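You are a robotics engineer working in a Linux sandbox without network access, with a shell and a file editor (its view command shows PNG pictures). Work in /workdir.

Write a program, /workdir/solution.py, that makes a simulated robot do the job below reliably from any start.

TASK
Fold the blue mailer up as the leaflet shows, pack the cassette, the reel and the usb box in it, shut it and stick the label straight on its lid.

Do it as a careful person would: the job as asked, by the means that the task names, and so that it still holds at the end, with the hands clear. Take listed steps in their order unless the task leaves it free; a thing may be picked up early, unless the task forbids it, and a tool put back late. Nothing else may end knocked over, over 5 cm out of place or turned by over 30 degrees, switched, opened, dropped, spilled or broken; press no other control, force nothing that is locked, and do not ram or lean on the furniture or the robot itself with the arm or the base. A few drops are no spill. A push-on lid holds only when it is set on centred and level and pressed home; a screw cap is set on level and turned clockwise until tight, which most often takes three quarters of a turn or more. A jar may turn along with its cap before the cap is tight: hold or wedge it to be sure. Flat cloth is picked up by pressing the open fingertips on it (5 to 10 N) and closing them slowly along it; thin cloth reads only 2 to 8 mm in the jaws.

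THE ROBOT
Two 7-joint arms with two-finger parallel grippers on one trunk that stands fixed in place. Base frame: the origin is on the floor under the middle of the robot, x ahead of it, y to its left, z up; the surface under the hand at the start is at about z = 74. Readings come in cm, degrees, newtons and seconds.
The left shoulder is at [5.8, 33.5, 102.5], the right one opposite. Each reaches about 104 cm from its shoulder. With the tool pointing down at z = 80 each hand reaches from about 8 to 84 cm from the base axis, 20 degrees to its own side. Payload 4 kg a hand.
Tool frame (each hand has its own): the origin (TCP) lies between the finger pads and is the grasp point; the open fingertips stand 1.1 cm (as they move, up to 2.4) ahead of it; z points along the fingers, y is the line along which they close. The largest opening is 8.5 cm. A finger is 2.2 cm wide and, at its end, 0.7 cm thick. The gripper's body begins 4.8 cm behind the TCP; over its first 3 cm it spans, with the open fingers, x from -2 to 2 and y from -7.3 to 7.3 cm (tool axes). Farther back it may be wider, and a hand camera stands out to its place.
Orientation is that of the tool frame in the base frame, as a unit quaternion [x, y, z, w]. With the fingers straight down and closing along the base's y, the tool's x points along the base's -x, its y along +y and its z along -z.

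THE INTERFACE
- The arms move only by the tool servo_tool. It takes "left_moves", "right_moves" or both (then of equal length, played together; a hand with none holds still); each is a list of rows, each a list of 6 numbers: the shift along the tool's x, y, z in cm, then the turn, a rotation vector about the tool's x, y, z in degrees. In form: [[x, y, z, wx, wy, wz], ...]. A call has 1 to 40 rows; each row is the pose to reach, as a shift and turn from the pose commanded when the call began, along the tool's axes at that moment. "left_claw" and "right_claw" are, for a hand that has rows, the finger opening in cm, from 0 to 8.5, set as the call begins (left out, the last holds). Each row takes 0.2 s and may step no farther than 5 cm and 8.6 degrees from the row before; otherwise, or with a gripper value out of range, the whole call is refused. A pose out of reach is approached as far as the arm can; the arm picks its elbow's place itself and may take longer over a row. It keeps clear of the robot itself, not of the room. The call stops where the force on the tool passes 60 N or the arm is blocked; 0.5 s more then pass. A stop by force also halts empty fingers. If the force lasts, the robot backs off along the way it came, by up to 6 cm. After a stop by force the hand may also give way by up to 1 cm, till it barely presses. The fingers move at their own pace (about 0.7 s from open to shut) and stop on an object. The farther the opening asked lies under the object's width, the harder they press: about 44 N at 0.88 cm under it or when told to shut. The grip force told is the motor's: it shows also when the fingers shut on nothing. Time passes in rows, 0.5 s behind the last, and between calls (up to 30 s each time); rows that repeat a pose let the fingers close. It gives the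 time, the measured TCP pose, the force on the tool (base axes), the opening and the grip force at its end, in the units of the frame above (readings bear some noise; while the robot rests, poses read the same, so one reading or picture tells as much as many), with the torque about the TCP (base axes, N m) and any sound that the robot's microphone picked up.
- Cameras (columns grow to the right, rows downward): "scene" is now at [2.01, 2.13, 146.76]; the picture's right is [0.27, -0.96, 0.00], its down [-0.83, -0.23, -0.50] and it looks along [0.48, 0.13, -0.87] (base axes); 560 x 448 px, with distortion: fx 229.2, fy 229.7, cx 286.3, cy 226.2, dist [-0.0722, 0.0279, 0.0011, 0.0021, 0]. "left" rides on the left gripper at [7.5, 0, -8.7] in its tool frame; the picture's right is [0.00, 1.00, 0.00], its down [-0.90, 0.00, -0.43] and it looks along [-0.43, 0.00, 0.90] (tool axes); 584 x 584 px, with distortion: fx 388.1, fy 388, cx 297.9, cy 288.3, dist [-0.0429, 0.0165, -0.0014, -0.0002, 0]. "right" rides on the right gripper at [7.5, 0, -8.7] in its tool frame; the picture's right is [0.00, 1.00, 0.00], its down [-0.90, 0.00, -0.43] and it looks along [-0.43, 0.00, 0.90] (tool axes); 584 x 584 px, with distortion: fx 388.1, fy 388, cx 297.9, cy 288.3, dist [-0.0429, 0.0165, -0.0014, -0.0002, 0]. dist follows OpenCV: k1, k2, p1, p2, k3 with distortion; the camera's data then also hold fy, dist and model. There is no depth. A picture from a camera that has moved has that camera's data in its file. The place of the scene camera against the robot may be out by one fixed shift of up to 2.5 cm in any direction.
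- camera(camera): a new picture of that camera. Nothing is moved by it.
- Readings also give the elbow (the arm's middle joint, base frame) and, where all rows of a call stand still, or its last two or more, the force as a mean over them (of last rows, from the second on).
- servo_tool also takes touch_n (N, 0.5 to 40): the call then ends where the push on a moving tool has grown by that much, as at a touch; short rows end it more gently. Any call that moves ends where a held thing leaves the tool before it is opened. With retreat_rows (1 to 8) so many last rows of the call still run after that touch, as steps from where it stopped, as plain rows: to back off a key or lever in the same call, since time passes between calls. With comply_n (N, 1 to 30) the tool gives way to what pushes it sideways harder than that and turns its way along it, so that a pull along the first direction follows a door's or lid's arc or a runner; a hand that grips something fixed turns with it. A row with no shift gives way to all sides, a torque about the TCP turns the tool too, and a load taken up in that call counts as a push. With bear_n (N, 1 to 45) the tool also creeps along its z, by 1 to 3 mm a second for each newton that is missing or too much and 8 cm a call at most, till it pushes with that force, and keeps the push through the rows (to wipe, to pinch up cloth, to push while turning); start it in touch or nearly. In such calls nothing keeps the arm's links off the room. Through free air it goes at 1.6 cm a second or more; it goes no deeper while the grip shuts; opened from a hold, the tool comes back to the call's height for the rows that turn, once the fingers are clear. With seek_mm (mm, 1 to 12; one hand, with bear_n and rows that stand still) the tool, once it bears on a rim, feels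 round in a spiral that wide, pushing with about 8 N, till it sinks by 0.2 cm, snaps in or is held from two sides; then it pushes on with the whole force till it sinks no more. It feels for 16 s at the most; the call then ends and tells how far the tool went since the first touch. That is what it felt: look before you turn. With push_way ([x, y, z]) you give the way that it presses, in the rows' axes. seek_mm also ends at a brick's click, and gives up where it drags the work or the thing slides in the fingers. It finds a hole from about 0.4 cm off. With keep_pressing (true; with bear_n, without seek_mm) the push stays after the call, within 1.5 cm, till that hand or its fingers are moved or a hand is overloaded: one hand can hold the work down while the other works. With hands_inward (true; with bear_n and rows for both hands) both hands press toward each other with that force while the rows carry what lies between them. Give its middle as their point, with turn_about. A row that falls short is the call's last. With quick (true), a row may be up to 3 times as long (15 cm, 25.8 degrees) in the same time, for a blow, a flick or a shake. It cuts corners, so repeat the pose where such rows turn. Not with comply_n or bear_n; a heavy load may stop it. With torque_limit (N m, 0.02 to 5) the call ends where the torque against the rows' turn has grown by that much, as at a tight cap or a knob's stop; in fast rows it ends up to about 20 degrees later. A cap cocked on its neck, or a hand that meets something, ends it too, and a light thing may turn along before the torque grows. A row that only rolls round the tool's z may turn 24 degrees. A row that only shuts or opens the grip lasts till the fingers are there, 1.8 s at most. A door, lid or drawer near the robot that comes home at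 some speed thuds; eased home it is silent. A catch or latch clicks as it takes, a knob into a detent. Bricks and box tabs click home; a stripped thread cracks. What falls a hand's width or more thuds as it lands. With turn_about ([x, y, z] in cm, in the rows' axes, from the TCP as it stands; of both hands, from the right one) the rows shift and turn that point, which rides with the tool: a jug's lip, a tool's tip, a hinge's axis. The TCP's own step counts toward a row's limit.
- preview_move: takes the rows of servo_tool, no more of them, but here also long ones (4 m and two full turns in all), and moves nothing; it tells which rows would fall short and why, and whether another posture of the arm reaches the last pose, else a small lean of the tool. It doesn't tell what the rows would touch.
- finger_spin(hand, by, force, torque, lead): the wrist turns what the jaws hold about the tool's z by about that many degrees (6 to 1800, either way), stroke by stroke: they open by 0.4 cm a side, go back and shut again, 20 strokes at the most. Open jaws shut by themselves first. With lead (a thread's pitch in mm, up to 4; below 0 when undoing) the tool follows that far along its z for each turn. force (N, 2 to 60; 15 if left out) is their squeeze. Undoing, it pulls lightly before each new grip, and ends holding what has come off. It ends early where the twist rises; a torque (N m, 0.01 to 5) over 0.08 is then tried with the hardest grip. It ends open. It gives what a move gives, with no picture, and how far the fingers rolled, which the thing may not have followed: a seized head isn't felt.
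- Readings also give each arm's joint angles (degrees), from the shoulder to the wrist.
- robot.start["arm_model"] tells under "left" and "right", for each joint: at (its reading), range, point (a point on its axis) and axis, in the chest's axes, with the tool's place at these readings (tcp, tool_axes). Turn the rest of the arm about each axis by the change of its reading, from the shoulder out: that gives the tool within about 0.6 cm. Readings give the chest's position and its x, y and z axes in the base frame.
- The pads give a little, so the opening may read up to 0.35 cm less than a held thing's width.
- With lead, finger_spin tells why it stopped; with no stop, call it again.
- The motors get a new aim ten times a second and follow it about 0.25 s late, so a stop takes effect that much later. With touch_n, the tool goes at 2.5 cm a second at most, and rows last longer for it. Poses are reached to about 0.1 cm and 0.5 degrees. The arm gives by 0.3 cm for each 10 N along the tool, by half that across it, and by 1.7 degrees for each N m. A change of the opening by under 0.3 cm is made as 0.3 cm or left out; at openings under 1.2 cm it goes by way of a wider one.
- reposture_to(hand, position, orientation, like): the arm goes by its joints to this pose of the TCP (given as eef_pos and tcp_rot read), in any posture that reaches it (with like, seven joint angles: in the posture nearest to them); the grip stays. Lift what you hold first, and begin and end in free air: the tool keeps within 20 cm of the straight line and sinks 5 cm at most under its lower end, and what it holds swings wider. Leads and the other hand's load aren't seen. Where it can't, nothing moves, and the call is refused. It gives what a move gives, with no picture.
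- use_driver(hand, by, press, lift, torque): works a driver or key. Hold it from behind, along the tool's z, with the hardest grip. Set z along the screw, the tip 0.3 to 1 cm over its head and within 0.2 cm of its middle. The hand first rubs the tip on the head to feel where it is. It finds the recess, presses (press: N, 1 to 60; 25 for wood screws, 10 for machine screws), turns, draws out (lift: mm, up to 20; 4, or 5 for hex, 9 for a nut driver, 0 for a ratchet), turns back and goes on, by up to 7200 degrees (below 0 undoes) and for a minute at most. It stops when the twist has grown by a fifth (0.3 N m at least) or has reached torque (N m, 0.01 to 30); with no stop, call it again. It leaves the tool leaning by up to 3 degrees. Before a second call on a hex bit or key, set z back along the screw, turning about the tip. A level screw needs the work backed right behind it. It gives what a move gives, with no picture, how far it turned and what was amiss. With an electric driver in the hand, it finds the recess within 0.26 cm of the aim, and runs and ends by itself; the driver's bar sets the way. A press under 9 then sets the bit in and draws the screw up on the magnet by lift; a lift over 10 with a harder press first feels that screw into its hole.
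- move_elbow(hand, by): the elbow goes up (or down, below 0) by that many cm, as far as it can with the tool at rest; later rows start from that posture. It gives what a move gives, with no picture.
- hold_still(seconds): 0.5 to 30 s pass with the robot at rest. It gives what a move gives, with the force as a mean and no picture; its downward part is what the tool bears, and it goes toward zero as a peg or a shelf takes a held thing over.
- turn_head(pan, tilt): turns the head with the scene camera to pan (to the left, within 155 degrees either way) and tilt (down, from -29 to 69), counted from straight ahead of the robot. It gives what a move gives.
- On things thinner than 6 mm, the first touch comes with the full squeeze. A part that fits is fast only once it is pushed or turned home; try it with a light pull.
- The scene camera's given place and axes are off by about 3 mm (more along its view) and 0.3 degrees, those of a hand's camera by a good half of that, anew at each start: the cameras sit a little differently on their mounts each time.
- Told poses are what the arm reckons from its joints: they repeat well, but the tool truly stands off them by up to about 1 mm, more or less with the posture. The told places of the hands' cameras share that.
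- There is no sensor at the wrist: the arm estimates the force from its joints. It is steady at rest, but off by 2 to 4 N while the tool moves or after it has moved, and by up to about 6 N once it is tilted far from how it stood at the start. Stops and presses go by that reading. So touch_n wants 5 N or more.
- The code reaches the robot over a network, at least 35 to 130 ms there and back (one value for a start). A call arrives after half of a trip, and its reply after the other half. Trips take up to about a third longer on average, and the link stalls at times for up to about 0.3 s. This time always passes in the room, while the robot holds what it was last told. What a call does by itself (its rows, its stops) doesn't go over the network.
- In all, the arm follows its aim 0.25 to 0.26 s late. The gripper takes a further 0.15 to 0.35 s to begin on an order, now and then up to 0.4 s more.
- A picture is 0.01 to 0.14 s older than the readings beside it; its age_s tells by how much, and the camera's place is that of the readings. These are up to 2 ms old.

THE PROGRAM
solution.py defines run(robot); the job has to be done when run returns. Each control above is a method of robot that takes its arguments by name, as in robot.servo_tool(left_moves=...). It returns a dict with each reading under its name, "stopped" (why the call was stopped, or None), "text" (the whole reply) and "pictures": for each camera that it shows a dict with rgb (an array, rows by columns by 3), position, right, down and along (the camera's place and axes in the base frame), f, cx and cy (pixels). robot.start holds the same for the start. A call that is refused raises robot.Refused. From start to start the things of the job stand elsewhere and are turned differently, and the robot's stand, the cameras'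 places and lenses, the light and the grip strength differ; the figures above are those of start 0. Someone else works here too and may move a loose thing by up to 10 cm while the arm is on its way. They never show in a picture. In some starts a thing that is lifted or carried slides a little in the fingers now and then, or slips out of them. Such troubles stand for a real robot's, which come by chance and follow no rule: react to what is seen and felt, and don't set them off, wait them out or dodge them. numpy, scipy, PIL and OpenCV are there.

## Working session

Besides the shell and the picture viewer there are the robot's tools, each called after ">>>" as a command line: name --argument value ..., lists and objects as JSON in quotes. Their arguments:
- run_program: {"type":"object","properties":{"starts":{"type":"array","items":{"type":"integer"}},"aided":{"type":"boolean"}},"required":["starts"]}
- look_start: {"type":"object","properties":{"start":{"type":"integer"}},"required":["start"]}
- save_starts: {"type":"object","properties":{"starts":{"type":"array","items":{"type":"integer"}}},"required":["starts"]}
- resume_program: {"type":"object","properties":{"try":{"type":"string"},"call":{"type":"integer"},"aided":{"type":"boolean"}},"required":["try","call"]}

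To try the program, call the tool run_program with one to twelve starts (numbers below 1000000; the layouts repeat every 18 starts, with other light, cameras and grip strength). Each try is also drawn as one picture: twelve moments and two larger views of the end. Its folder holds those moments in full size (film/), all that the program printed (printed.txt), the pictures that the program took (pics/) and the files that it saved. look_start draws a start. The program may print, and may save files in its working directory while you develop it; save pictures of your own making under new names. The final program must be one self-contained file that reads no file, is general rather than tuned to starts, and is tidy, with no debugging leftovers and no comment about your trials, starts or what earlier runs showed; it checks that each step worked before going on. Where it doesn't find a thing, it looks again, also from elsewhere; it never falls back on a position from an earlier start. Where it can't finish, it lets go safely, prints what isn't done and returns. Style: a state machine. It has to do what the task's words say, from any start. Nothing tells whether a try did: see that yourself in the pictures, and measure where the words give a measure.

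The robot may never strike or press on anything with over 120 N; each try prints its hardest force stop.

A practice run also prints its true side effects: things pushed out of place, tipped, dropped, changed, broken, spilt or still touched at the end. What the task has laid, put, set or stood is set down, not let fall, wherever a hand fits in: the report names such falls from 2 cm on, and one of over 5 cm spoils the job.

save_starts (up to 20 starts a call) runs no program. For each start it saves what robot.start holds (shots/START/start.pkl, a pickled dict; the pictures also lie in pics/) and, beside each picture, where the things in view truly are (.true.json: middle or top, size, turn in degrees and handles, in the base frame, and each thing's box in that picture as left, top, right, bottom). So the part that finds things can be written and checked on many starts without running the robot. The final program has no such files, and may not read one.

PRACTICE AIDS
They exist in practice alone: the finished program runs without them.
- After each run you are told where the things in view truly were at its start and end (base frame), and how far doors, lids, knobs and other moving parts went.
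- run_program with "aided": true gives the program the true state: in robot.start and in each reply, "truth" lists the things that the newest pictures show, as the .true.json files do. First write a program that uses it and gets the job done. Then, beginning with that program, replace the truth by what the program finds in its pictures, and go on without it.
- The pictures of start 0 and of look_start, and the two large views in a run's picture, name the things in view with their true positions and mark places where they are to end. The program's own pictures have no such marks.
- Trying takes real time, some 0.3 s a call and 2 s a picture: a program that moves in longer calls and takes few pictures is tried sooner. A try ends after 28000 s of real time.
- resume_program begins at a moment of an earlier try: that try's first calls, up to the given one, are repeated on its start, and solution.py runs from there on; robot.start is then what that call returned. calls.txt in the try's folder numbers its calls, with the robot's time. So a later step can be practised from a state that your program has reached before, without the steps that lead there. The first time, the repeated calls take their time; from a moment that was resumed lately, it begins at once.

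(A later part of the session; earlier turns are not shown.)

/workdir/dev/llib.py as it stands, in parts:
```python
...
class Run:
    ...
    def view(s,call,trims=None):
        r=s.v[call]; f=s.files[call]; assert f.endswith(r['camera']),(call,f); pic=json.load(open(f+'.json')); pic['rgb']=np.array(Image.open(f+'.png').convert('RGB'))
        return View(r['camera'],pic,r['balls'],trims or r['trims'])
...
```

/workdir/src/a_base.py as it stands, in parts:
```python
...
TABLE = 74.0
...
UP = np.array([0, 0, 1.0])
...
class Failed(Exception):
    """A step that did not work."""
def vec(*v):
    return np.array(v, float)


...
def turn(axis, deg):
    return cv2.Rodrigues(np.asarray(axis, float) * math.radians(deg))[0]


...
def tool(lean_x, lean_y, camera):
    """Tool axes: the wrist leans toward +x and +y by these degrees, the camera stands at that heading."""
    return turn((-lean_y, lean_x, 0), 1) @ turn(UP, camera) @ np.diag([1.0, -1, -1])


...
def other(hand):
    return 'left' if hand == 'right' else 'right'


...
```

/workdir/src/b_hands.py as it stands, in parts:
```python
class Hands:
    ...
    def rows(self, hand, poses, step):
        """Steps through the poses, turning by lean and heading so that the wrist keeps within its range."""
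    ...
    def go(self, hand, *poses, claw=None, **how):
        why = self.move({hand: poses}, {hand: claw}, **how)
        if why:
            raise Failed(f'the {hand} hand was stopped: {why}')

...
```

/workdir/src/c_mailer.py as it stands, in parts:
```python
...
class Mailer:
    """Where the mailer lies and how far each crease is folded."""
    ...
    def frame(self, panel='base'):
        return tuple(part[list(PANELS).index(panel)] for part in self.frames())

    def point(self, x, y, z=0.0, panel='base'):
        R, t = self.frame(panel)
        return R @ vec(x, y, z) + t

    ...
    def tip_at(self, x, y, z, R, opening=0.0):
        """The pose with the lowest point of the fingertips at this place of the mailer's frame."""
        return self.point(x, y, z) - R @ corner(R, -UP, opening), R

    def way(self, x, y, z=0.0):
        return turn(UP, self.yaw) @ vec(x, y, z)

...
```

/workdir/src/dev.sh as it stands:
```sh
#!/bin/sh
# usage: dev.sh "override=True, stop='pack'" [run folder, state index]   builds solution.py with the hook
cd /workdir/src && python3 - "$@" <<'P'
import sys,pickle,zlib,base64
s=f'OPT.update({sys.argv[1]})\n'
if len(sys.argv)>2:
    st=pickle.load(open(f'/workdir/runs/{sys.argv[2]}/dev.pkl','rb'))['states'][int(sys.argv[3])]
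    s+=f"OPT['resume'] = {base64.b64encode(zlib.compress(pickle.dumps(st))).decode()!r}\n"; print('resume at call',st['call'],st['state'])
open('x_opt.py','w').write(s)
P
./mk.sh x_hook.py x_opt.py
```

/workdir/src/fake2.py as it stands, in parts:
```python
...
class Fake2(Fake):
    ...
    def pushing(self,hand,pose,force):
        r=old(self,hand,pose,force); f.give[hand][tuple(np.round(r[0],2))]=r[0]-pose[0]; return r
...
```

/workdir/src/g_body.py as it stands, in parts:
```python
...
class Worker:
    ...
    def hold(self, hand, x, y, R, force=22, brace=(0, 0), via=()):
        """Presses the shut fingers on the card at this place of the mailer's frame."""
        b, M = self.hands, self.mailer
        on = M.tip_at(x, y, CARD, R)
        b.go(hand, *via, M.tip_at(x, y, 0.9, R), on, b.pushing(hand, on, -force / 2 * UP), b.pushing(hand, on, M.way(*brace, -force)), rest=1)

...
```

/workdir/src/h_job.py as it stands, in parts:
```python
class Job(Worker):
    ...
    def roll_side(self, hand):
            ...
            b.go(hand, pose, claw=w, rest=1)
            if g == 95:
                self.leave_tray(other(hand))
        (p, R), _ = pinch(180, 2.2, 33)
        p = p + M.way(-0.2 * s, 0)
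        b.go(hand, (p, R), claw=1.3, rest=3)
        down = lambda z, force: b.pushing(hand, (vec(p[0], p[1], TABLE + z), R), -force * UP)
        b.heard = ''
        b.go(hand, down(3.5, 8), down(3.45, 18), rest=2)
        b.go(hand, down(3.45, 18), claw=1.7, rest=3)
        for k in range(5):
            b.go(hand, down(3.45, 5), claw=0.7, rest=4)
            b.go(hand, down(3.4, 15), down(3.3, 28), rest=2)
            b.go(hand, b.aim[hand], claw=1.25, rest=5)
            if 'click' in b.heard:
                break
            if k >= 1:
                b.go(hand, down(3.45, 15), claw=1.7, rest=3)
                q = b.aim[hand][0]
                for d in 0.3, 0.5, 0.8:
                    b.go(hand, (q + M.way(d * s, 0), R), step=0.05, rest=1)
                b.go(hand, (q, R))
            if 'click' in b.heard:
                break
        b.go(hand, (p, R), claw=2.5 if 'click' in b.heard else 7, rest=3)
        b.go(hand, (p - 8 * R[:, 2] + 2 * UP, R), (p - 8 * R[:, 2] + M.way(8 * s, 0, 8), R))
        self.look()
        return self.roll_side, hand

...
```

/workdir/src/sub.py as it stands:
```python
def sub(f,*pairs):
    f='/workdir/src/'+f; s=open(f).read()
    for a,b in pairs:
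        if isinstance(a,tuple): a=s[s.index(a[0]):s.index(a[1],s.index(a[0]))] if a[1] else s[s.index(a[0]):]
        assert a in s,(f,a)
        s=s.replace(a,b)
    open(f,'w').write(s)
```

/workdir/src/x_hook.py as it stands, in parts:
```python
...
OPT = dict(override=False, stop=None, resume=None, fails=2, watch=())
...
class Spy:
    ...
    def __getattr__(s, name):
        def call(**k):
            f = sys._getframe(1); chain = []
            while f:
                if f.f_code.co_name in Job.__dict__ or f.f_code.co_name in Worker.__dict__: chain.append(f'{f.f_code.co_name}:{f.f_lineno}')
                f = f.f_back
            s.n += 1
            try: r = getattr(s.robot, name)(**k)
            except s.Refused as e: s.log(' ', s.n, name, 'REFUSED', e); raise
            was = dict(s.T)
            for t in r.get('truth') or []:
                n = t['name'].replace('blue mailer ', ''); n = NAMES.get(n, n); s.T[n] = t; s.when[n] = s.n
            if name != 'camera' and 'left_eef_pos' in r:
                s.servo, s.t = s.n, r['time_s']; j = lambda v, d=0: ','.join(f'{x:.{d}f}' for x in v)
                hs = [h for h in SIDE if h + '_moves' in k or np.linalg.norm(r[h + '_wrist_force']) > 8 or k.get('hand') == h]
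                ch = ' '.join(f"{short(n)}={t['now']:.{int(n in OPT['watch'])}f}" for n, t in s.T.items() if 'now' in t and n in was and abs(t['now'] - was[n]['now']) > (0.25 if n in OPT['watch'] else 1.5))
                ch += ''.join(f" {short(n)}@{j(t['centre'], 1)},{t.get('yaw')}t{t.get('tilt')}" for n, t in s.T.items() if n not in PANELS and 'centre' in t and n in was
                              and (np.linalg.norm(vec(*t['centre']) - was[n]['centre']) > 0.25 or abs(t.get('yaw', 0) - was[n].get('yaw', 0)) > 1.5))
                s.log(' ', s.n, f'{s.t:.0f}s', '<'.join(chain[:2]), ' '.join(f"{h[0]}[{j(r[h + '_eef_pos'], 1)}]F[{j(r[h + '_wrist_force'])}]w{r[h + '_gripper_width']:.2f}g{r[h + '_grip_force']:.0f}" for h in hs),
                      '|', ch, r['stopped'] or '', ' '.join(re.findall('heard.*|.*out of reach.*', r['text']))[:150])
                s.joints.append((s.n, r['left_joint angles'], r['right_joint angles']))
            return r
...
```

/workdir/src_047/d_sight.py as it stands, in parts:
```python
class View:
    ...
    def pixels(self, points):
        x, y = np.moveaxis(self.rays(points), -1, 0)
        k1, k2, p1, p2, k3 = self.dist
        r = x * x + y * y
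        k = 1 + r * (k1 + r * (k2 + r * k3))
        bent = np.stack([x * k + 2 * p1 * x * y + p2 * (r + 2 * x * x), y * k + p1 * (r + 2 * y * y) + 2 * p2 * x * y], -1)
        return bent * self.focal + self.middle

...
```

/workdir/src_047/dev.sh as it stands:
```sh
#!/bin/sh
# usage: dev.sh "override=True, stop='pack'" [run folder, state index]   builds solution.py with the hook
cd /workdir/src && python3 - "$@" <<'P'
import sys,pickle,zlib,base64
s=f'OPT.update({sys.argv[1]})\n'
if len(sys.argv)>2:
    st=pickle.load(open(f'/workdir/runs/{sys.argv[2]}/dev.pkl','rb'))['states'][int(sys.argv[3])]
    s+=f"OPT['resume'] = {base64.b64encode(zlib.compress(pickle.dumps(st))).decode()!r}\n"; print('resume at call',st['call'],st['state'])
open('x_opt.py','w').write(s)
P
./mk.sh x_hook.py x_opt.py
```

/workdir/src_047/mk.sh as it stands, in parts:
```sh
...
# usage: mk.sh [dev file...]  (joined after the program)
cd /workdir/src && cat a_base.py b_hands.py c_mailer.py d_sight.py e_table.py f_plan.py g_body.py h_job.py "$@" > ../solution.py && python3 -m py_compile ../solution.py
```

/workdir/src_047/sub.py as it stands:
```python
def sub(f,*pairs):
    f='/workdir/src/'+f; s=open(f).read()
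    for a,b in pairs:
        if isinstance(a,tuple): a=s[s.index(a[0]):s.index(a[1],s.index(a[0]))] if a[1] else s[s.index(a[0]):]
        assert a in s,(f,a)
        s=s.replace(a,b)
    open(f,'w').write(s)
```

>>> resume_program --try "048_start51" --call 162 --aided true

```text
start 51: the program ran to its end; ended at 511 s after 67 calls; force stops 1, the hardest at 65 N; side effects: tm mailer right roll is still touched; tm mailer right inner is still touched; picture: runs/052_start51/film.png
truly, at the start (base frame, cm): blue mailer middle [39.0, -4.8, 74.1], turned -103.0 degrees; cassette middle [52.5, -30.5, 74.8], turned -63.0 degrees; blue mailer inside top [39.4, -4.9, 74.3], turned -103.0 degrees; reel middle [57.5, -41.0, 74.8], turned 33.0 degrees; usb box middle [68.9, -38.3, 74.8], turned -83.0 degrees; label middle [45.4, 32.8, 81.5], turned -98.0 degrees; blue mailer left back ear middle [50.1, 4.5, 74.1], turned to 0.0 degrees (shut 90.0, open 0.0); blue mailer left outer wall middle [41.8, 7.5, 74.1], turned to -0.0 degrees (shut 90.0, open 0.0); blue mailer left wall top middle [42.6, 11.0, 74.1], turned to 0.0 degrees (shut 90.0, open 0.0); blue mailer left inner wall middle [43.4, 14.4, 74.1], turned to 0.0 degrees (shut 90.0, open 0.0); blue mailer back wall middle [47.7, -6.8, 74.1], turned to -0.0 degrees (shut 90.0, open 0.0); blue mailer left lid wing middle [58.6, 1.6, 74.1], turned to 0.0 degrees (shut 90.0, open 0.0); blue mailer left front ear middle [33.0, 8.4, 74.1], turned to -0.0 degrees (shut 90.0, open 0.0); blue mailer lid middle [56.2, -8.7, 74.1], turned to -0.0 degrees (shut 90.0, open 0.0); blue mailer front wall middle [30.3, -2.8, 74.1], turned to 0.0 degrees (shut 90.0, open 0.0); blue mailer right inner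 wall middle [34.6, -24.0, 74.1], turned to 0.0 degrees (shut 90.0, open 0.0)
truly, at the end (base frame, cm): blue mailer middle [47.2, -9.2, 74.1], turned -95.0 degrees; cassette middle [40.1, -43.0, 74.8], turned -90.0 degrees; blue mailer inside top [47.6, -9.2, 74.3], turned -95.0 degrees; reel middle [57.5, -41.0, 74.8], turned 33.0 degrees; usb box middle [69.1, -38.6, 74.8], turned 0.0 degrees; label middle [45.4, 32.8, 81.5], turned -98.0 degrees; blue mailer right inner wall middle [46.4, -18.0, 80.6], turned to 97.1 degrees (shut 90.0, open 0.0); blue mailer right wall top middle [46.1, -21.2, 80.4], turned to 20.5 degrees (shut 90.0, open 0.0); blue mailer right outer wall middle [46.2, -19.8, 77.1], turned to 65.6 degrees (shut 90.0, open 0.0); blue mailer right back ear middle [49.6, -17.6, 77.2], turned to 107.8 degrees (shut 90.0, open 0.0); blue mailer right lid wing middle [52.6, -20.3, 86.1], turned to 0.9 degrees (shut 90.0, open 0.0); blue mailer right front ear middle [43.3, -17.1, 77.2], turned to 106.7 degrees (shut 90.0, open 0.0); blue mailer lid middle [53.6, -9.8, 86.0], turned to -12.5 degrees (shut 90.0, open 0.0); blue mailer back wall middle [52.7, -9.7, 77.4], turned to 91.8 degrees (shut 90.0, open 0.0); blue mailer left lid wing middle [54.6, 0.8, 86.1], turned to 0.1 degrees (shut 90.0, open 0.0); blue mailer front wall middle [41.7, -8.7, 77.4], turned to 92.0 degrees (shut 90.0, open 0.0)
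truly, parts that move: blue mailer left back ear turns from 90 (shut) to 0 (open) degrees: 0 at the start, 0 to 86.8 on the way, 86.5 at the end; blue mailer left outer wall turns from 90 (shut) to 0 (open) degrees: -0 at the start, -0 to 0.4 on the way, 0.4 at the end; blue mailer left wall top turns from 90 (shut) to 0 (open) degrees: 0 at the start, 0 to 0 on the way, 0 at the end; blue mailer left inner wall turns from 90 (shut) to 0 (open) degrees: 0 at the start, 0 to 0 on the way, 0 at the end; blue mailer back wall turns from 90 (shut) to 0 (open) degrees: -0 at the start, -0 to 92.2 on the way, 91.8 at the end; blue mailer left lid wing turns from 90 (shut) to 0 (open) degrees: 0 at the start, 0 to 0.1 on the way, 0.1 at the end; blue mailer left front ear turns from 90 (shut) to 0 (open) degrees: -0 at the start, -0 to 89.7 on the way, 89.4 at the end; blue mailer lid turns from 90 (shut) to 0 (open) degrees: -0 at the start, -12.5 to -0 on the way, -12.5 at the end
the right hand was stopped: stopped in row 2 (right hand): the force on the tool passed its limit at 65 N (the readings are from after the stop); the commanded pose is now the measured one
```

```bash
cd /workdir; tail -n +14 runs/052_start51/log.txt | cut -c1-170 | head -32
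```

```text
  175 420s roll_side:1423 r[47.3,-21.3,78.5]F[2,2,5]w1.40g4 | RI=124.4 RT=49.0  
  176 422s roll_side:1426 r[47.3,-21.4,77.6]F[1,-2,24]w1.36g5 | RO=90.0 RI=114.1 RT=61.2  
  177 424s roll_side:1427 r[47.3,-21.4,77.7]F[0,-0,3]w1.68g0 | RO=90.3 RI=119.8 RT=54.0  
  178 426s roll_side:1429 r[47.3,-21.5,77.7]F[-1,-3,13]w1.04g13 | RI=121.5 RT=57.6  
  179 427s roll_side:1430 r[47.3,-21.5,77.6]F[-0,-5,36]w1.04g13 | RI=115.6 RT=64.2  
  180 430s roll_side:1431 r[47.2,-21.5,77.6]F[1,-1,6]w1.28g0 | RI=115.9 RT=61.6  
  181 432s roll_side:1429 r[47.3,-21.5,77.6]F[0,-3,12]w0.96g10 | RI=117.5 RT=62.2  
  182 433s roll_side:1430 r[47.3,-21.5,77.5]F[0,-5,37]w1.00g10 | RI=112.1 RT=67.8  
  183 436s roll_side:1431 r[47.2,-21.5,77.6]F[1,-0,3]w1.28g1 | RI=112.7 RT=65.2  
  184 437s roll_side:1435 r[47.2,-21.4,77.5]F[-1,-2,19]w1.72g0 | RI=106.3 RT=68.7  
  185 439s roll_side:1438 r[47.2,-21.5,77.5]F[1,2,18]w1.72g0 | RT=69.6  
  186 440s roll_side:1438 r[47.2,-21.6,77.5]F[1,4,20]w1.72g2 | RT=69.9  
  187 442s roll_side:1438 r[47.2,-21.7,77.5]F[1,4,20]w1.76g2 |   
  188 443s roll_side:1439 r[47.2,-21.5,77.5]F[1,-4,21]w1.68g0 |  BM@47.0,-12.6,74.1,-94.0t0  
  189 445s roll_side:1429 r[47.2,-21.4,77.5]F[0,-2,11]w0.96g10 | RO=90.0 RI=111.3 RT=68.7  
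  190 446s roll_side:1430 r[47.2,-21.4,77.5]F[2,-4,35]w0.96g10 |   
  191 448s roll_side:1431 r[47.1,-21.4,77.6]F[3,0,5]w1.28g0 | RT=66.7  
  192 450s roll_side:1435 r[47.2,-21.3,77.5]F[1,-2,20]w1.72g0 | RI=106.5 RT=68.6  
  193 452s roll_side:1438 r[47.2,-21.4,77.5]F[1,2,20]w1.72g0 | RI=105.9 RT=69.5  
  194 453s roll_side:1438 r[47.2,-21.5,77.5]F[3,3,19]w1.72g1 | RI=105.6 RT=70.0  
  195 455s roll_side:1438 r[47.2,-21.7,77.5]F[1,5,17]w1.76g2 |   
  196 456s roll_side:1439 r[47.2,-21.6,77.5]F[0,-5,18]w1.68g0 | RI=105.4 RT=70.3 BM@47.1,-12.7,74.1,-94.0t0  
  197 458s roll_side:1429 r[47.2,-21.4,77.5]F[0,-2,10]w0.96g10 | RO=90.0 RI=111.4 RT=68.6 BM@46.8,-12.5,74.2,-93.0t0  
  198 459s roll_side:1430 r[47.2,-21.4,77.5]F[0,-4,34]w0.96g10 |   
  199 462s roll_side:1431 r[47.1,-21.4,77.5]F[2,2,3]w1.28g0 | RT=66.5  
  200 463s roll_side:1435 r[47.0,-21.4,77.5]F[-2,-1,18]w1.68g0 | RI=106.7 RT=68.5  
  201 465s roll_side:1438 r[47.1,-21.4,77.5]F[-2,3,18]w1.68g0 | RI=105.9 RT=69.5  
  202 466s roll_side:1438 r[47.1,-21.4,77.5]F[-0,4,18]w1.72g1 | RI=105.5 RT=70.1  
  203 468s roll_side:1438 r[47.1,-21.7,77.5]F[-0,6,17]w1.76g2 |  BM@46.9,-12.7,74.4,-94.0t1  
  204 469s roll_side:1439 r[47.1,-21.6,77.5]F[0,-5,17]w1.68g0 |  BM@47.0,-12.7,74.1,-94.0t0  
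  205 471s roll_side:1429 r[47.2,-21.4,77.5]F[0,-3,8]w0.96g10 | RO=90.0 RI=111.1 RT=68.9 BM@46.8,-12.5,74.2,-93.0t0  
  206 472s roll_side:1430 r[47.2,-21.4,77.5]F[0,-4,33]w0.96g10 |   
```

```bash
cd /workdir; cat dev/llib.py | head -50
```

```text
import pickle, glob, time, sys, os, json
from PIL import Image
for f in ('a_base','b_hands','c_mailer','d_sight','e_table','f_plan'):
    exec(compile(open(f'/workdir/src/{f}.py').read(), f, 'exec'))
def short(n): return ''.join(w[0] for w in n.split()).upper() if ' ' in n else n
class Run:
    def __init__(s,name):
        s.dir=f'/workdir/runs/{name}'; s.name=name; s.d=pickle.load(open(s.dir+'/dev.pkl','rb')); s.v={r['call']:r for r in s.d['looks'] if r['kind']=='view'}
        s.files=dict(zip(sorted(s.v),[f[:-4] for f in sorted(glob.glob(s.dir+'/pics/*.png'),key=lambda f:int(os.path.basename(f).split('_')[0])) if not os.path.basename(f).startswith('000')]))
        s.looks={r['calls'][0]:r for r in s.d['looks'] if r['kind']=='look'}
    def view(s,call,trims=None):
        r=s.v[call]; f=s.files[call]; assert f.endswith(r['camera']),(call,f); pic=json.load(open(f+'.json')); pic['rgb']=np.array(Image.open(f+'.png').convert('RGB'))
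        return View(r['camera'],pic,r['balls'],trims or r['trims'])
    def views(s,n): t=s.v[n]['trims']; return [s.view(c,t) for c in s.looks[n]['calls']]
def draw(view,M,zoom=1,reach=0.35,crop=0):
    im=cv2.resize(view.rgb[...,::-1].astype(np.uint8),None,fx=zoom,fy=zoom,interpolation=cv2.INTER_CUBIC); c=Contour(M,view); f,w=c.measure(reach)
    for uv,r,ww,ff in zip(c.uv,c.rim,w,f):
        col=((0,255,0) if r else (0,255,255)) if ww>0.1 and abs(ff)<0.25 else ((0,0,255) if r else (255,0,255))
        cv2.circle(im,tuple(np.round(((uv+0.5)*zoom-0.5)*8).astype(int)),8,col,-1,cv2.LINE_AA,3)
    if crop:
        m=view.pixels(M.point(0,2,4))*zoom; im=cv2.getRectSubPix(im,crop,tuple(map(float,m)))
    return im
def sheet(rows): cv2.imwrite('/workdir/pics/s.png',np.vstack([np.hstack(r) for r in rows]))
```

```bash
cd /workdir; python3 - <<'P'
exec(open('/workdir/dev/llib.py').read())
R=Run('048_start51'); st=[s for s in R.d['states'] if s['mailer']][0]; M=Mailer(*st['mailer']); print(st['mailer'][:3])
calls=sorted(R.v)[1:5]; rows=[]
for x0 in (7.6,21.6):
    row=[]
    for c in calls:
        v=R.view(c,st['trims'])
        for s in (1,-1):
            X,Y=np.meshgrid(np.arange(x0,x0+2.4,0.025),np.arange(6,-6,-0.025))
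            Rm,t=M.frame(); P=np.stack([s*X,Y,0*X+0.3],-1)@Rm.T+t
            im=cv2.remap(v.rgb,v.pixels(P).astype(np.float32),None,cv2.INTER_CUBIC)[...,::-1].clip(0,255).astype(np.uint8).copy()
            for x in (8.65,9.32,22.7):
                k=int((x-x0)/0.025)
                if 0<k<96: im[::16,k]=(0,0,255); im[1::16,k]=(0,0,255)
            im[:,-2:]=0; row.append(im)
    rows.append(row)
im=np.hstack([np.hstack(r) for r in rows]); cv2.imwrite('/workdir/pics/s.png',im)
P
```

```text
(np.float64(38.98168966392705), np.float64(-4.7882473776440575), np.float64(257.1035761077746))
```

View /workdir/pics/s.png

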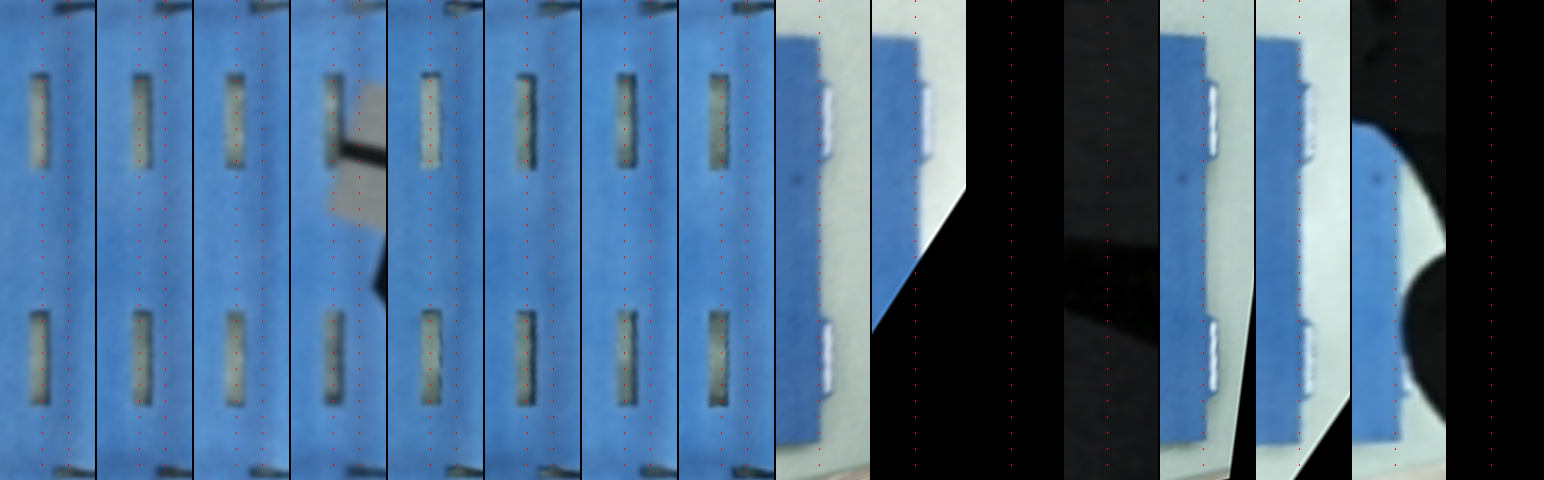

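```bash
cd /workdir/src; 
python3 - <<'P'
import os; os.chdir('/workdir/src')
from sub import sub
sub('h_job.py',(("        b.go(hand, down(3.45, 18), claw=1.7, rest=3)","        b.go(hand, (p, R), claw=2.5 if"),
"""        b.go(hand, down(3.45, 18), claw=1.7, rest=3)
        R2 = M.tool(-20 * s, -1, -90 + 45 * s)
        self.hold(other(hand), -5 * s, 0.3, R2, 28, via=[M.tip_at(-5 * s, -3, 15, R2), M.tip_at(-5 * s, -0.7, 9, R2), M.tip_at(-5 * s, 0.1, 4, R2)])
        for f in 12, 20:
            b.go(hand, down(3.45, f), rest=3)
            q = b.aim[hand][0]
            for d in 0.3, 0.5, 0.7, 0.9, 1.1, 1.3:
                b.go(hand, (q + M.way(d * s, 0), R), step=0.05, rest=1)
                if 'click' in b.heard:
                    raise Failed('ok')
            b.go(hand, (q + M.way(d * s, 0, -0.5), R), rest=2)
            b.go(hand, (q, R))
        raise Failed('exp')
"""))
P
./dev.sh "fails=0, stop='make_room', watch=('right top','right inner','right outer')" 048_start51 26
```

```text
resume at call 162 ('roll_side', 'right')
```

>>> resume_program --try "048_start51" --call 162 --aided true

```text
start 51: the program ran to its end; ended at 453 s after 34 calls; force stops 0; side effects: tm mailer right side is still touched; tm mailer right roll is still touched; tm mailer right inner is still touched; tm mailer left front ear is still touched; picture: runs/053_start51/film.png
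truly, at the start (base frame, cm): blue mailer middle [39.0, -4.8, 74.1], turned -103.0 degrees; cassette middle [52.5, -30.5, 74.8], turned -63.0 degrees; blue mailer inside top [39.4, -4.9, 74.3], turned -103.0 degrees; reel middle [57.5, -41.0, 74.8], turned 33.0 degrees; usb box middle [68.9, -38.3, 74.8], turned -83.0 degrees; label middle [45.4, 32.8, 81.5], turned -98.0 degrees; blue mailer left back ear middle [50.1, 4.5, 74.1], turned to 0.0 degrees (shut 90.0, open 0.0); blue mailer left outer wall middle [41.8, 7.5, 74.1], turned to -0.0 degrees (shut 90.0, open 0.0); blue mailer left wall top middle [42.6, 11.0, 74.1], turned to 0.0 degrees (shut 90.0, open 0.0); blue mailer left inner wall middle [43.4, 14.4, 74.1], turned to 0.0 degrees (shut 90.0, open 0.0); blue mailer back wall middle [47.7, -6.8, 74.1], turned to -0.0 degrees (shut 90.0, open 0.0); blue mailer left lid wing middle [58.6, 1.6, 74.1], turned to 0.0 degrees (shut 90.0, open 0.0); blue mailer left front ear middle [33.0, 8.4, 74.1], turned to -0.0 degrees (shut 90.0, open 0.0); blue mailer lid middle [56.2, -8.7, 74.1], turned to -0.0 degrees (shut 90.0, open 0.0); blue mailer front wall middle [30.3, -2.8, 74.1], turned to 0.0 degrees (shut 90.0, open 0.0); blue mailer right inner wall middle [34.6, -24.0, 74.1], turned to 0.0 degrees (shut 90.0, open 0.0)
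truly, at the end (base frame, cm): blue mailer middle [47.1, -12.9, 74.1], turned -94.0 degrees; cassette middle [40.1, -43.0, 74.8], turned -90.0 degrees; blue mailer inside top [47.5, -12.9, 74.3], turned -94.0 degrees; reel middle [57.5, -41.0, 74.8], turned 33.0 degrees; usb box middle [69.1, -38.6, 74.8], turned 0.0 degrees; label middle [45.4, 32.8, 81.5], turned -98.0 degrees; blue mailer right inner wall middle [46.5, -21.2, 77.7], turned to 100.9 degrees (shut 90.0, open 0.0); blue mailer right outer wall middle [46.4, -22.2, 77.4], turned to 89.5 degrees (shut 90.0, open 0.0); blue mailer right back ear middle [49.5, -22.1, 77.2], turned to 89.5 degrees (shut 90.0, open 0.0); blue mailer right wall top middle [46.5, -21.9, 80.8], turned to 72.4 degrees (shut 90.0, open 0.0); blue mailer right front ear middle [43.4, -21.7, 77.2], turned to 89.5 degrees (shut 90.0, open 0.0); blue mailer left back ear middle [50.8, -4.0, 77.2], turned to 86.6 degrees (shut 90.0, open 0.0); blue mailer left front ear middle [44.6, -3.5, 77.2], turned to 86.0 degrees (shut 90.0, open 0.0); blue mailer back wall middle [52.6, -13.3, 77.4], turned to 91.3 degrees (shut 90.0, open 0.0); blue mailer front wall middle [41.5, -12.5, 77.4], turned to 91.3 degrees (shut 90.0, open 0.0); blue mailer left outer wall middle [47.9, -0.3, 74.2], turned to 0.1 degrees (shut 90.0, open 0.0)
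truly, parts that move: blue mailer left back ear turns from 90 (shut) to 0 (open) degrees: 0 at the start, 0 to 86.8 on the way, 86.6 at the end; blue mailer left outer wall turns from 90 (shut) to 0 (open) degrees: -0 at the start, -0 to 0.1 on the way, 0.1 at the end; blue mailer left wall top turns from 90 (shut) to 0 (open) degrees: 0 at the start, 0 to 0 on the way, 0 at the end; blue mailer left inner wall turns from 90 (shut) to 0 (open) degrees: 0 at the start, 0 to 0 on the way, 0 at the end; blue mailer back wall turns from 90 (shut) to 0 (open) degrees: -0 at the start, -0 to 92.2 on the way, 91.3 at the end; blue mailer left lid wing turns from 90 (shut) to 0 (open) degrees: 0 at the start, 0 to 0.1 on the way, 0.1 at the end; blue mailer left front ear turns from 90 (shut) to 0 (open) degrees: -0 at the start, -0 to 89.7 on the way, 86 at the end; blue mailer lid turns from 90 (shut) to 0 (open) degrees: -0 at the start, -12.1 to -0 on the way, -12.1 at the end
exp
```

```bash
cd /workdir; tail -n +16 runs/053_start51/log.txt | cut -c1-190 | head -32
```

```text
  177 424s roll_side:1427 r[47.2,-21.5,77.7]F[2,1,2]w1.64g1 | RI=121.8 RT=51.6  
  178 427s hold:1050<roll_side:1429 l[47.9,-7.8,77.6]F[6,-2,33]w0.00g28 | LFE=87 RI=122.1 RT=49.6  
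  179 429s roll_side:1431 l[47.9,-7.8,77.6]F[6,-1,33]w0.00g28 r[47.3,-21.5,77.7]F[0,-3,20]w1.68g2 | RI=119.7 RT=52.0  
  180 431s roll_side:1434 l[47.9,-7.8,77.6]F[6,-1,33]w0.00g28 r[47.3,-21.5,77.7]F[1,2,19]w1.68g1 | RI=117.0 RT=54.8  
  181 432s roll_side:1434 l[47.9,-7.8,77.6]F[6,-1,33]w0.00g28 r[47.3,-21.5,77.7]F[1,4,19]w1.68g1 | RI=116.3 RT=55.6  
  182 434s roll_side:1434 l[47.9,-7.8,77.6]F[6,-1,33]w0.00g28 r[47.2,-21.5,77.7]F[2,8,16]w1.68g2 | RI=116.0 RT=56.0  
  183 435s roll_side:1434 l[47.9,-7.8,77.6]F[6,-1,33]w0.00g28 r[47.2,-21.5,77.7]F[2,11,16]w1.68g1 | RT=56.3  
  184 437s roll_side:1434 l[47.9,-7.8,77.6]F[6,-1,33]w0.00g28 r[47.2,-21.5,77.7]F[3,14,17]w1.68g1 |   
  185 438s roll_side:1434 l[47.9,-7.8,77.6]F[6,-1,33]w0.00g28 r[47.2,-21.5,77.6]F[4,15,15]w1.68g1 |   
  186 440s roll_side:1437 l[47.9,-7.8,77.6]F[6,-1,33]w0.00g29 r[47.2,-21.5,77.6]F[2,14,26]w1.68g1 | RI=115.0 RT=57.6  
  187 440s roll_side:1438 l[47.9,-7.8,77.6]F[6,-1,34]w0.00g28 r[47.2,-21.5,77.6]F[0,-3,18]w1.64g0 | RI=113.9 RT=59.0  
  188 442s roll_side:1431 l[47.9,-7.8,77.6]F[6,-1,33]w0.00g28 r[47.2,-21.5,77.5]F[0,-2,24]w1.72g2 | RI=104.4 RT=68.0  
  189 444s roll_side:1434 l[47.9,-7.8,77.6]F[6,-1,33]w0.00g28 r[47.2,-21.5,77.5]F[1,2,23]w1.72g3 | RI=102.4 RT=70.1  
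  190 445s roll_side:1434 l[47.9,-7.8,77.6]F[6,-1,33]w0.00g28 r[47.2,-21.5,77.5]F[2,5,23]w1.68g2 | RI=101.3 RT=71.5  
  191 447s roll_side:1434 l[47.9,-7.8,77.6]F[6,-1,33]w0.00g28 r[47.2,-21.5,77.5]F[3,8,20]w1.68g1 | RI=100.8 RT=72.2  
  192 448s roll_side:1434 l[47.9,-7.8,77.6]F[6,-1,33]w0.00g28 r[47.2,-21.5,77.5]F[3,12,20]w1.68g1 |   
  193 450s roll_side:1434 l[47.9,-7.8,77.6]F[6,-1,33]w0.00g28 r[47.2,-21.6,77.5]F[3,15,19]w1.68g2 |   
  194 451s roll_side:1434 l[47.9,-7.8,77.6]F[6,-1,33]w0.00g28 r[47.2,-21.6,77.5]F[3,16,19]w1.68g1 |   
  195 452s roll_side:1437 l[47.9,-7.8,77.6]F[6,-2,33]w0.00g28 r[47.2,-21.6,77.4]F[3,15,30]w1.68g1 |   
  196 453s roll_side:1438 l[47.9,-7.8,77.6]F[6,-1,33]w0.00g28 r[47.2,-21.6,77.4]F[1,-4,22]w1.64g1 |   
FAILED exp
```

```bash
cd /workdir/src; 
python3 - <<'P'
import os; os.chdir('/workdir/src')
from sub import sub
sub('h_job.py',(("        b.go(hand, down(3.5, 8), down(3.45, 18), rest=2)","        b.go(hand, (p, R), claw=2.5 if"),
"""        b.go(hand, down(3.5, 8), down(3.45, 18), rest=2)
        b.go(hand, down(3.45, 18), claw=1.7, rest=3)
        b.go(hand, down(3.45, 26), rest=8)
        crest = M.point(8.75 * s, 0, 6.9)
        def rocked(a, f):
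            E = turn(M.way(0, 1), -s * a)
            return b.pushing(hand, (crest + E @ (vec(p[0], p[1], TABLE + 3.45) - crest), E @ R), -f * UP)
        for a in 1, 2, 3, 4, 5, 6, 7, 8, 9:
            b.go(hand, rocked(a - 0.5, 22), rocked(a, 22), rest=2)
            if 'click' in b.heard:
                break
        b.go(hand, rocked(0, 28), rest=2)
"""))
P
./dev.sh "fails=0, stop='make_room', watch=('right top','right inner','right outer')" 048_start51 26
```

```text
resume at call 162 ('roll_side', 'right')
```

>>> resume_program --try "048_start51" --call 162 --aided true

```text
start 51: the program ran to its end; ended at 470 s after 43 calls; force stops 1, the hardest at 66 N; side effects: tm mailer right side is still touched; tm mailer right roll is still touched; tm mailer right inner is still touched; picture: runs/054_start51/film.png
truly, at the start (base frame, cm): blue mailer middle [39.0, -4.8, 74.1], turned -103.0 degrees; cassette middle [52.5, -30.5, 74.8], turned -63.0 degrees; blue mailer inside top [39.4, -4.9, 74.3], turned -103.0 degrees; reel middle [57.5, -41.0, 74.8], turned 33.0 degrees; usb box middle [68.9, -38.3, 74.8], turned -83.0 degrees; label middle [45.4, 32.8, 81.5], turned -98.0 degrees; blue mailer left back ear middle [50.1, 4.5, 74.1], turned to 0.0 degrees (shut 90.0, open 0.0); blue mailer left outer wall middle [41.8, 7.5, 74.1], turned to -0.0 degrees (shut 90.0, open 0.0); blue mailer left wall top middle [42.6, 11.0, 74.1], turned to 0.0 degrees (shut 90.0, open 0.0); blue mailer left inner wall middle [43.4, 14.4, 74.1], turned to 0.0 degrees (shut 90.0, open 0.0); blue mailer back wall middle [47.7, -6.8, 74.1], turned to -0.0 degrees (shut 90.0, open 0.0); blue mailer left lid wing middle [58.6, 1.6, 74.1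], turned to 0.0 degrees (shut 90.0, open 0.0); blue mailer left front ear middle [33.0, 8.4, 74.1], turned to -0.0 degrees (shut 90.0, open 0.0); blue mailer lid middle [56.2, -8.7, 74.1], turned to -0.0 degrees (shut 90.0, open 0.0); blue mailer front wall middle [30.3, -2.8, 74.1], turned to 0.0 degrees (shut 90.0, open 0.0); blue mailer right inner wall middle [34.6, -24.0, 74.1], turned to 0.0 degrees (shut 90.0, open 0.0)
truly, at the end (base frame, cm): blue mailer middle [47.1, -9.5, 74.1], turned -95.0 degrees; cassette middle [40.1, -43.0, 74.8], turned -90.0 degrees; blue mailer inside top [47.5, -9.5, 74.3], turned -95.0 degrees; reel middle [57.5, -41.0, 74.8], turned 33.0 degrees; usb box middle [69.1, -38.6, 74.8], turned 0.0 degrees; label middle [45.4, 32.8, 81.5], turned -98.0 degrees; blue mailer right inner wall middle [46.4, -18.0, 80.5], turned to 105.8 degrees (shut 90.0, open 0.0); blue mailer right wall top middle [46.2, -21.2, 80.6], turned to 11.4 degrees (shut 90.0, open 0.0); blue mailer right outer wall middle [46.3, -20.0, 77.2], turned to 69.3 degrees (shut 90.0, open 0.0); blue mailer right back ear middle [49.7, -17.8, 77.2], turned to 112.6 degrees (shut 90.0, open 0.0); blue mailer right lid wing middle [52.6, -20.6, 86.1], turned to 0.9 degrees (shut 90.0, open 0.0); blue mailer right front ear middle [43.3, -17.4, 77.2], turned to 109.2 degrees (shut 90.0, open 0.0); blue mailer lid middle [53.6, -10.1, 86.1], turned to -12.5 degrees (shut 90.0, open 0.0); blue mailer back wall middle [52.7, -10.0, 77.4], turned to 92.0 degrees (shut 90.0, open 0.0); blue mailer left lid wing middle [54.5, 0.5, 86.1], turned to 0.1 degrees (shut 90.0, open 0.0); blue mailer front wall middle [41.6, -9.0, 77.4], turned to 92.2 degrees (shut 90.0, open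 0.0)
truly, parts that move: blue mailer left back ear turns from 90 (shut) to 0 (open) degrees: 0 at the start, 0 to 86.8 on the way, 86.6 at the end; blue mailer left outer wall turns from 90 (shut) to 0 (open) degrees: -0 at the start, -0 to 0.5 on the way, 0.5 at the end; blue mailer left wall top turns from 90 (shut) to 0 (open) degrees: 0 at the start, 0 to 0 on the way, 0 at the end; blue mailer left inner wall turns from 90 (shut) to 0 (open) degrees: 0 at the start, 0 to 0 on the way, 0 at the end; blue mailer back wall turns from 90 (shut) to 0 (open) degrees: -0 at the start, -0 to 92.2 on the way, 92 at the end; blue mailer left lid wing turns from 90 (shut) to 0 (open) degrees: 0 at the start, 0 to 0.1 on the way, 0.1 at the end; blue mailer left front ear turns from 90 (shut) to 0 (open) degrees: -0 at the start, -0 to 89.7 on the way, 89.5 at the end; blue mailer lid turns from 90 (shut) to 0 (open) degrees: -0 at the start, -12.5 to -0 on the way, -12.5 at the end
the right hand was stopped: stopped in row 3 (right hand): the force on the tool passed its limit at 66 N (the readings are from after the stop); the commanded pose is now the measured one
```

```bash
cd /workdir; tail -n +15 runs/054_start51/log.txt | cut -c1-160 | head -18
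```

```text
  176 422s roll_side:1426 r[47.3,-21.5,77.6]F[2,-2,26]w1.44g5 | RO=90.1 RI=117.3 RT=57.1  
  177 424s roll_side:1427 r[47.2,-21.5,77.7]F[2,1,2]w1.64g1 | RI=121.8 RT=51.6  
  178 427s roll_side:1428 r[47.3,-21.4,77.4]F[1,-3,28]w1.64g1 | RO=89.6 RI=101.5 RT=71.6  
  179 428s roll_side:1434 r[47.3,-21.4,77.4]F[1,-2,23]w1.64g1 | RT=71.9  
  180 430s roll_side:1434 r[47.3,-21.4,77.4]F[1,-2,25]w1.72g2 |   
  181 431s roll_side:1434 r[47.3,-21.4,77.5]F[0,0,25]w1.76g4 | RI=101.9  
  182 432s roll_side:1434 r[47.3,-21.5,77.5]F[0,-0,25]w1.80g5 | RI=102.6 RT=71.5  
  183 434s roll_side:1434 r[47.3,-21.5,77.5]F[1,2,24]w1.80g5 | RI=103.8 RT=70.8  
  184 435s roll_side:1434 r[47.3,-21.5,77.5]F[2,2,24]w1.80g5 | RI=105.3 RT=70.1  
  185 436s roll_side:1434 r[47.2,-21.6,77.5]F[2,1,24]w1.76g5 | RI=106.5 RT=69.6  
  186 438s roll_side:1434 r[47.2,-21.7,77.5]F[4,0,24]w1.76g3 | RI=108.6  
  187 439s roll_side:1434 r[47.3,-21.7,77.5]F[4,2,24]w1.80g4 | RI=109.1  
  188 440s roll_side:1437 r[47.3,-21.3,77.5]F[4,-4,32]w1.80g5 | RO=89.5 RI=103.4 RT=68.4  
  189 442s roll_side:1438 r[47.3,-21.3,78.3]F[-1,-1,1]w7.04g0 | RO=84.3 RI=86.1 RT=46.5 BM@47.1,-13.5,74.1,-94.0t0  
  190 445s roll_side:1439 r[43.1,-28.9,93.3]F[1,-2,2]w7.04g0 | RO=51.7 RI=73.0 RT=40.6 BM@46.7,-12.3,74.1,-96.0t0  
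  191 448s look:949<roll_side:1440 l[43.9,2.7,99.1]F[1,0,-1]w0.00g28 r[43.8,-27.4,99.1]F[1,1,1]w0.00g27 |   
LOOK 192 46.7,-12.3,264.0 front=88 back=91 lid=-13 LBE=88 LFE=90 RO=51 RT=47 RI=64 RBE=92 RFE=88 cpu3.2  || off -0.00,0.04,-0.1 RT-7 RI+9 RBE-3
STATE 2 roll_side right call 191 t 448
```

```bash
cd /workdir/src; 
python3 - <<'P'
import os; os.chdir('/workdir/src')
from sub import sub
sub('h_job.py',(("        for a in 1, 2, 3, 4, 5, 6, 7, 8, 9:","        b.go(hand, (p, R), claw=2.5 if"),
"""        for a in 4, 7, 8, 9, 10, 11, 12, 13, 14, 15:
            b.go(hand, rocked(a - 0.5, 22), rocked(a, 22), rest=2)
            if 'click' in b.heard:
                raise Failed('ok')
        for a in 12, 9, 6:
            b.go(hand, rocked(a, 0), rest=2)
            b.go(hand, rocked(a, 35), rest=3)
        raise Failed('exp')
"""))
sub('x_hook.py',("""g{r[h + '_grip_force']:.0f}" for h in hs)""","""g{r[h + '_grip_force']:.0f}" + (f"T[{j(r[h + '_torque'], 2)}]" if OPT['watch'] else '') for h in hs)"""))
P
./dev.sh "fails=0, stop='make_room', watch=('right top','right inner','right outer')" 048_start51 26
```

```text
resume at call 162 ('roll_side', 'right')
```

>>> resume_program --try "048_start51" --call 162 --aided true

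```text
start 51: the program ran to its end; ended at 448 s after 32 calls; force stops 0; side effects: tm mailer right side is still touched; tm mailer right roll is still touched; tm mailer right inner is still touched; picture: runs/055_start51/film.png
truly, at the start (base frame, cm): blue mailer middle [39.0, -4.8, 74.1], turned -103.0 degrees; cassette middle [52.5, -30.5, 74.8], turned -63.0 degrees; blue mailer inside top [39.4, -4.9, 74.3], turned -103.0 degrees; reel middle [57.5, -41.0, 74.8], turned 33.0 degrees; usb box middle [68.9, -38.3, 74.8], turned -83.0 degrees; label middle [45.4, 32.8, 81.5], turned -98.0 degrees; blue mailer left back ear middle [50.1, 4.5, 74.1], turned to 0.0 degrees (shut 90.0, open 0.0); blue mailer left outer wall middle [41.8, 7.5, 74.1], turned to -0.0 degrees (shut 90.0, open 0.0); blue mailer left wall top middle [42.6, 11.0, 74.1], turned to 0.0 degrees (shut 90.0, open 0.0); blue mailer left inner wall middle [43.4, 14.4, 74.1], turned to 0.0 degrees (shut 90.0, open 0.0); blue mailer back wall middle [47.7, -6.8, 74.1], turned to -0.0 degrees (shut 90.0, open 0.0); blue mailer left lid wing middle [58.6, 1.6, 74.1], turned to 0.0 degrees (shut 90.0, open 0.0); blue mailer left front ear middle [33.0, 8.4, 74.1], turned to -0.0 degrees (shut 90.0, open 0.0); blue mailer lid middle [56.2, -8.7, 74.1], turned to -0.0 degrees (shut 90.0, open 0.0); blue mailer front wall middle [30.3, -2.8, 74.1], turned to 0.0 degrees (shut 90.0, open 0.0); blue mailer right inner wall middle [34.6, -24.0, 74.1], turned to 0.0 degrees (shut 90.0, open 0.0)
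truly, at the end (base frame, cm): blue mailer middle [47.5, -13.0, 74.1], turned -96.0 degrees; cassette middle [40.1, -43.0, 74.8], turned -90.0 degrees; blue mailer inside top [47.9, -13.0, 74.3], turned -96.0 degrees; reel middle [57.5, -41.0, 74.8], turned 33.0 degrees; usb box middle [69.1, -38.6, 74.8], turned 0.0 degrees; label middle [45.4, 32.8, 81.5], turned -98.0 degrees; blue mailer right inner wall middle [46.7, -21.4, 77.7], turned to 108.4 degrees (shut 90.0, open 0.0); blue mailer right outer wall middle [46.6, -22.2, 77.4], turned to 90.2 degrees (shut 90.0, open 0.0); blue mailer right back ear middle [49.7, -22.2, 77.2], turned to 89.7 degrees (shut 90.0, open 0.0); blue mailer right wall top middle [46.6, -21.9, 80.8], turned to 67.3 degrees (shut 90.0, open 0.0); blue mailer right front ear middle [43.6, -21.6, 77.2], turned to 89.7 degrees (shut 90.0, open 0.0); blue mailer back wall middle [53.1, -13.5, 77.4], turned to 91.3 degrees (shut 90.0, open 0.0); blue mailer right lid wing middle [52.9, -24.2, 86.1], turned to 0.9 degrees (shut 90.0, open 0.0); blue mailer front wall middle [42.0, -12.4, 77.4], turned to 91.3 degrees (shut 90.0, open 0.0); blue mailer lid middle [54.0, -13.6, 86.0], turned to -12.3 degrees (shut 90.0, open 0.0); blue mailer left lid wing middle [55.1, -3.1, 86.1], turned to 0.1 degrees (shut 90.0, open 0.0)
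truly, parts that move: blue mailer left back ear turns from 90 (shut) to 0 (open) degrees: 0 at the start, 0 to 86.8 on the way, 86.8 at the end; blue mailer left outer wall turns from 90 (shut) to 0 (open) degrees: -0 at the start, -0 to -0 on the way, 0 at the end; blue mailer left wall top turns from 90 (shut) to 0 (open) degrees: 0 at the start, 0 to 0 on the way, 0 at the end; blue mailer left inner wall turns from 90 (shut) to 0 (open) degrees: 0 at the start, 0 to 0 on the way, 0 at the end; blue mailer back wall turns from 90 (shut) to 0 (open) degrees: -0 at the start, -0 to 92.2 on the way, 91.3 at the end; blue mailer left lid wing turns from 90 (shut) to 0 (open) degrees: 0 at the start, 0 to 0.1 on the way, 0.1 at the end; blue mailer left front ear turns from 90 (shut) to 0 (open) degrees: -0 at the start, -0 to 89.7 on the way, 89.7 at the end; blue mailer lid turns from 90 (shut) to 0 (open) degrees: -0 at the start, -12.3 to -0 on the way, -12.3 at the end
exp
```

```bash
cd /workdir; tail -n +17 runs/055_start51/log.txt | cut -c1-160 | head -18
```

```text
  178 427s roll_side:1428 r[47.3,-21.3,77.5]F[0,-1,29]w1.68g0T[0.15,0.73,-0.04] | RO=90.0 RI=104.8 RT=68.4  
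  179 428s roll_side:1434 r[47.3,-21.6,77.5]F[1,-2,24]w1.68g0T[0.25,0.80,0.16] | RI=108.0 RT=69.3  
  180 430s roll_side:1434 r[47.3,-21.6,77.5]F[2,-0,25]w1.76g3T[0.51,1.03,0.17] | RI=109.1  
  181 431s roll_side:1434 r[47.3,-21.7,77.5]F[2,1,25]w1.72g2T[0.39,0.96,0.14] | RI=110.5  
  182 432s roll_side:1434 r[47.3,-21.7,77.5]F[1,1,24]w1.76g4T[0.49,0.79,0.21] |   
  183 434s roll_side:1434 r[47.3,-21.7,77.5]F[1,1,24]w1.80g5T[0.67,0.85,0.37] |   
  184 435s roll_side:1434 r[47.2,-21.8,77.5]F[1,1,24]w1.80g4T[0.53,0.90,0.41] |   
  185 436s roll_side:1434 r[47.2,-21.8,77.5]F[2,2,24]w1.84g7T[0.67,0.90,0.44] |   
  186 438s roll_side:1434 r[47.2,-21.8,77.5]F[2,0,23]w1.96g9T[0.88,0.89,0.59] |   
  187 439s roll_side:1434 r[47.2,-21.9,77.5]F[2,2,22]w2.00g9T[0.80,0.75,0.48] | RI=111.3 RT=68.7  
  188 440s roll_side:1434 r[47.2,-21.9,77.5]F[3,1,24]w2.04g10T[0.99,1.18,0.26] | RI=111.7 RT=68.3  
  189 441s roll_side:1438 r[47.3,-22.1,77.6]F[0,-0,3]w1.88g4T[0.40,0.15,0.15] | RI=112.6 RT=67.3 BM@47.6,-13.2,74.2,-96.0t0  
  190 443s roll_side:1439 r[47.3,-22.0,77.5]F[4,-3,35]w1.88g4T[0.52,1.12,0.04] | RI=111.7 RT=68.2  
  191 444s roll_side:1438 r[47.3,-21.9,77.6]F[0,-2,3]w1.76g2T[0.22,-0.08,-0.02] | RI=115.4 RT=62.8  
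  192 445s roll_side:1439 r[47.3,-21.8,77.5]F[-0,-4,37]w1.76g2T[0.41,0.82,0.07] | RI=111.3 RT=66.7  
  193 446s roll_side:1438 r[47.3,-21.7,77.5]F[1,-1,6]w1.72g3T[0.23,0.15,0.08] | RT=64.6  
  194 448s roll_side:1439 r[47.3,-21.6,77.5]F[4,-2,38]w1.76g2T[0.21,1.29,0.01] | RI=108.4 RT=67.2  
FAILED exp
```

```bash
cd /workdir/src; 
python3 - <<'P'
import os; os.chdir('/workdir/src')
from sub import sub
sub('h_job.py',("""        b.go(hand, down(3.45, 26), rest=8)
""","""        R2 = M.tool(-20, 0)
        b.go('left', M.tip_at(-5, -1, 14, R2), M.tip_at(-3, 0, 5.5, R2), *[M.tip_at(-3, y, 5.5, R2) for y in (3.5, 4.7, 4.7, 4.7, 0, -3.5, -4.85, -4.85, -4.85, 0)], M.tip_at(-5, -1, 14, R2))
        for f in 5, 10, 15, 22:
            b.go(hand, down(3.45, f), rest=3)
"""),("for a in 4, 7, 8, 9, 10, 11, 12, 13, 14, 15:","for a in 2, 4, 6, 7, 8, 9, 10, 11:"),("for a in 12, 9, 6:","for a in 9, 7:"))
P
./dev.sh "fails=0, stop='make_room', watch=('right top','right inner','right outer','back','front')" 048_start51 26
```

```text
resume at call 162 ('roll_side', 'right')
```

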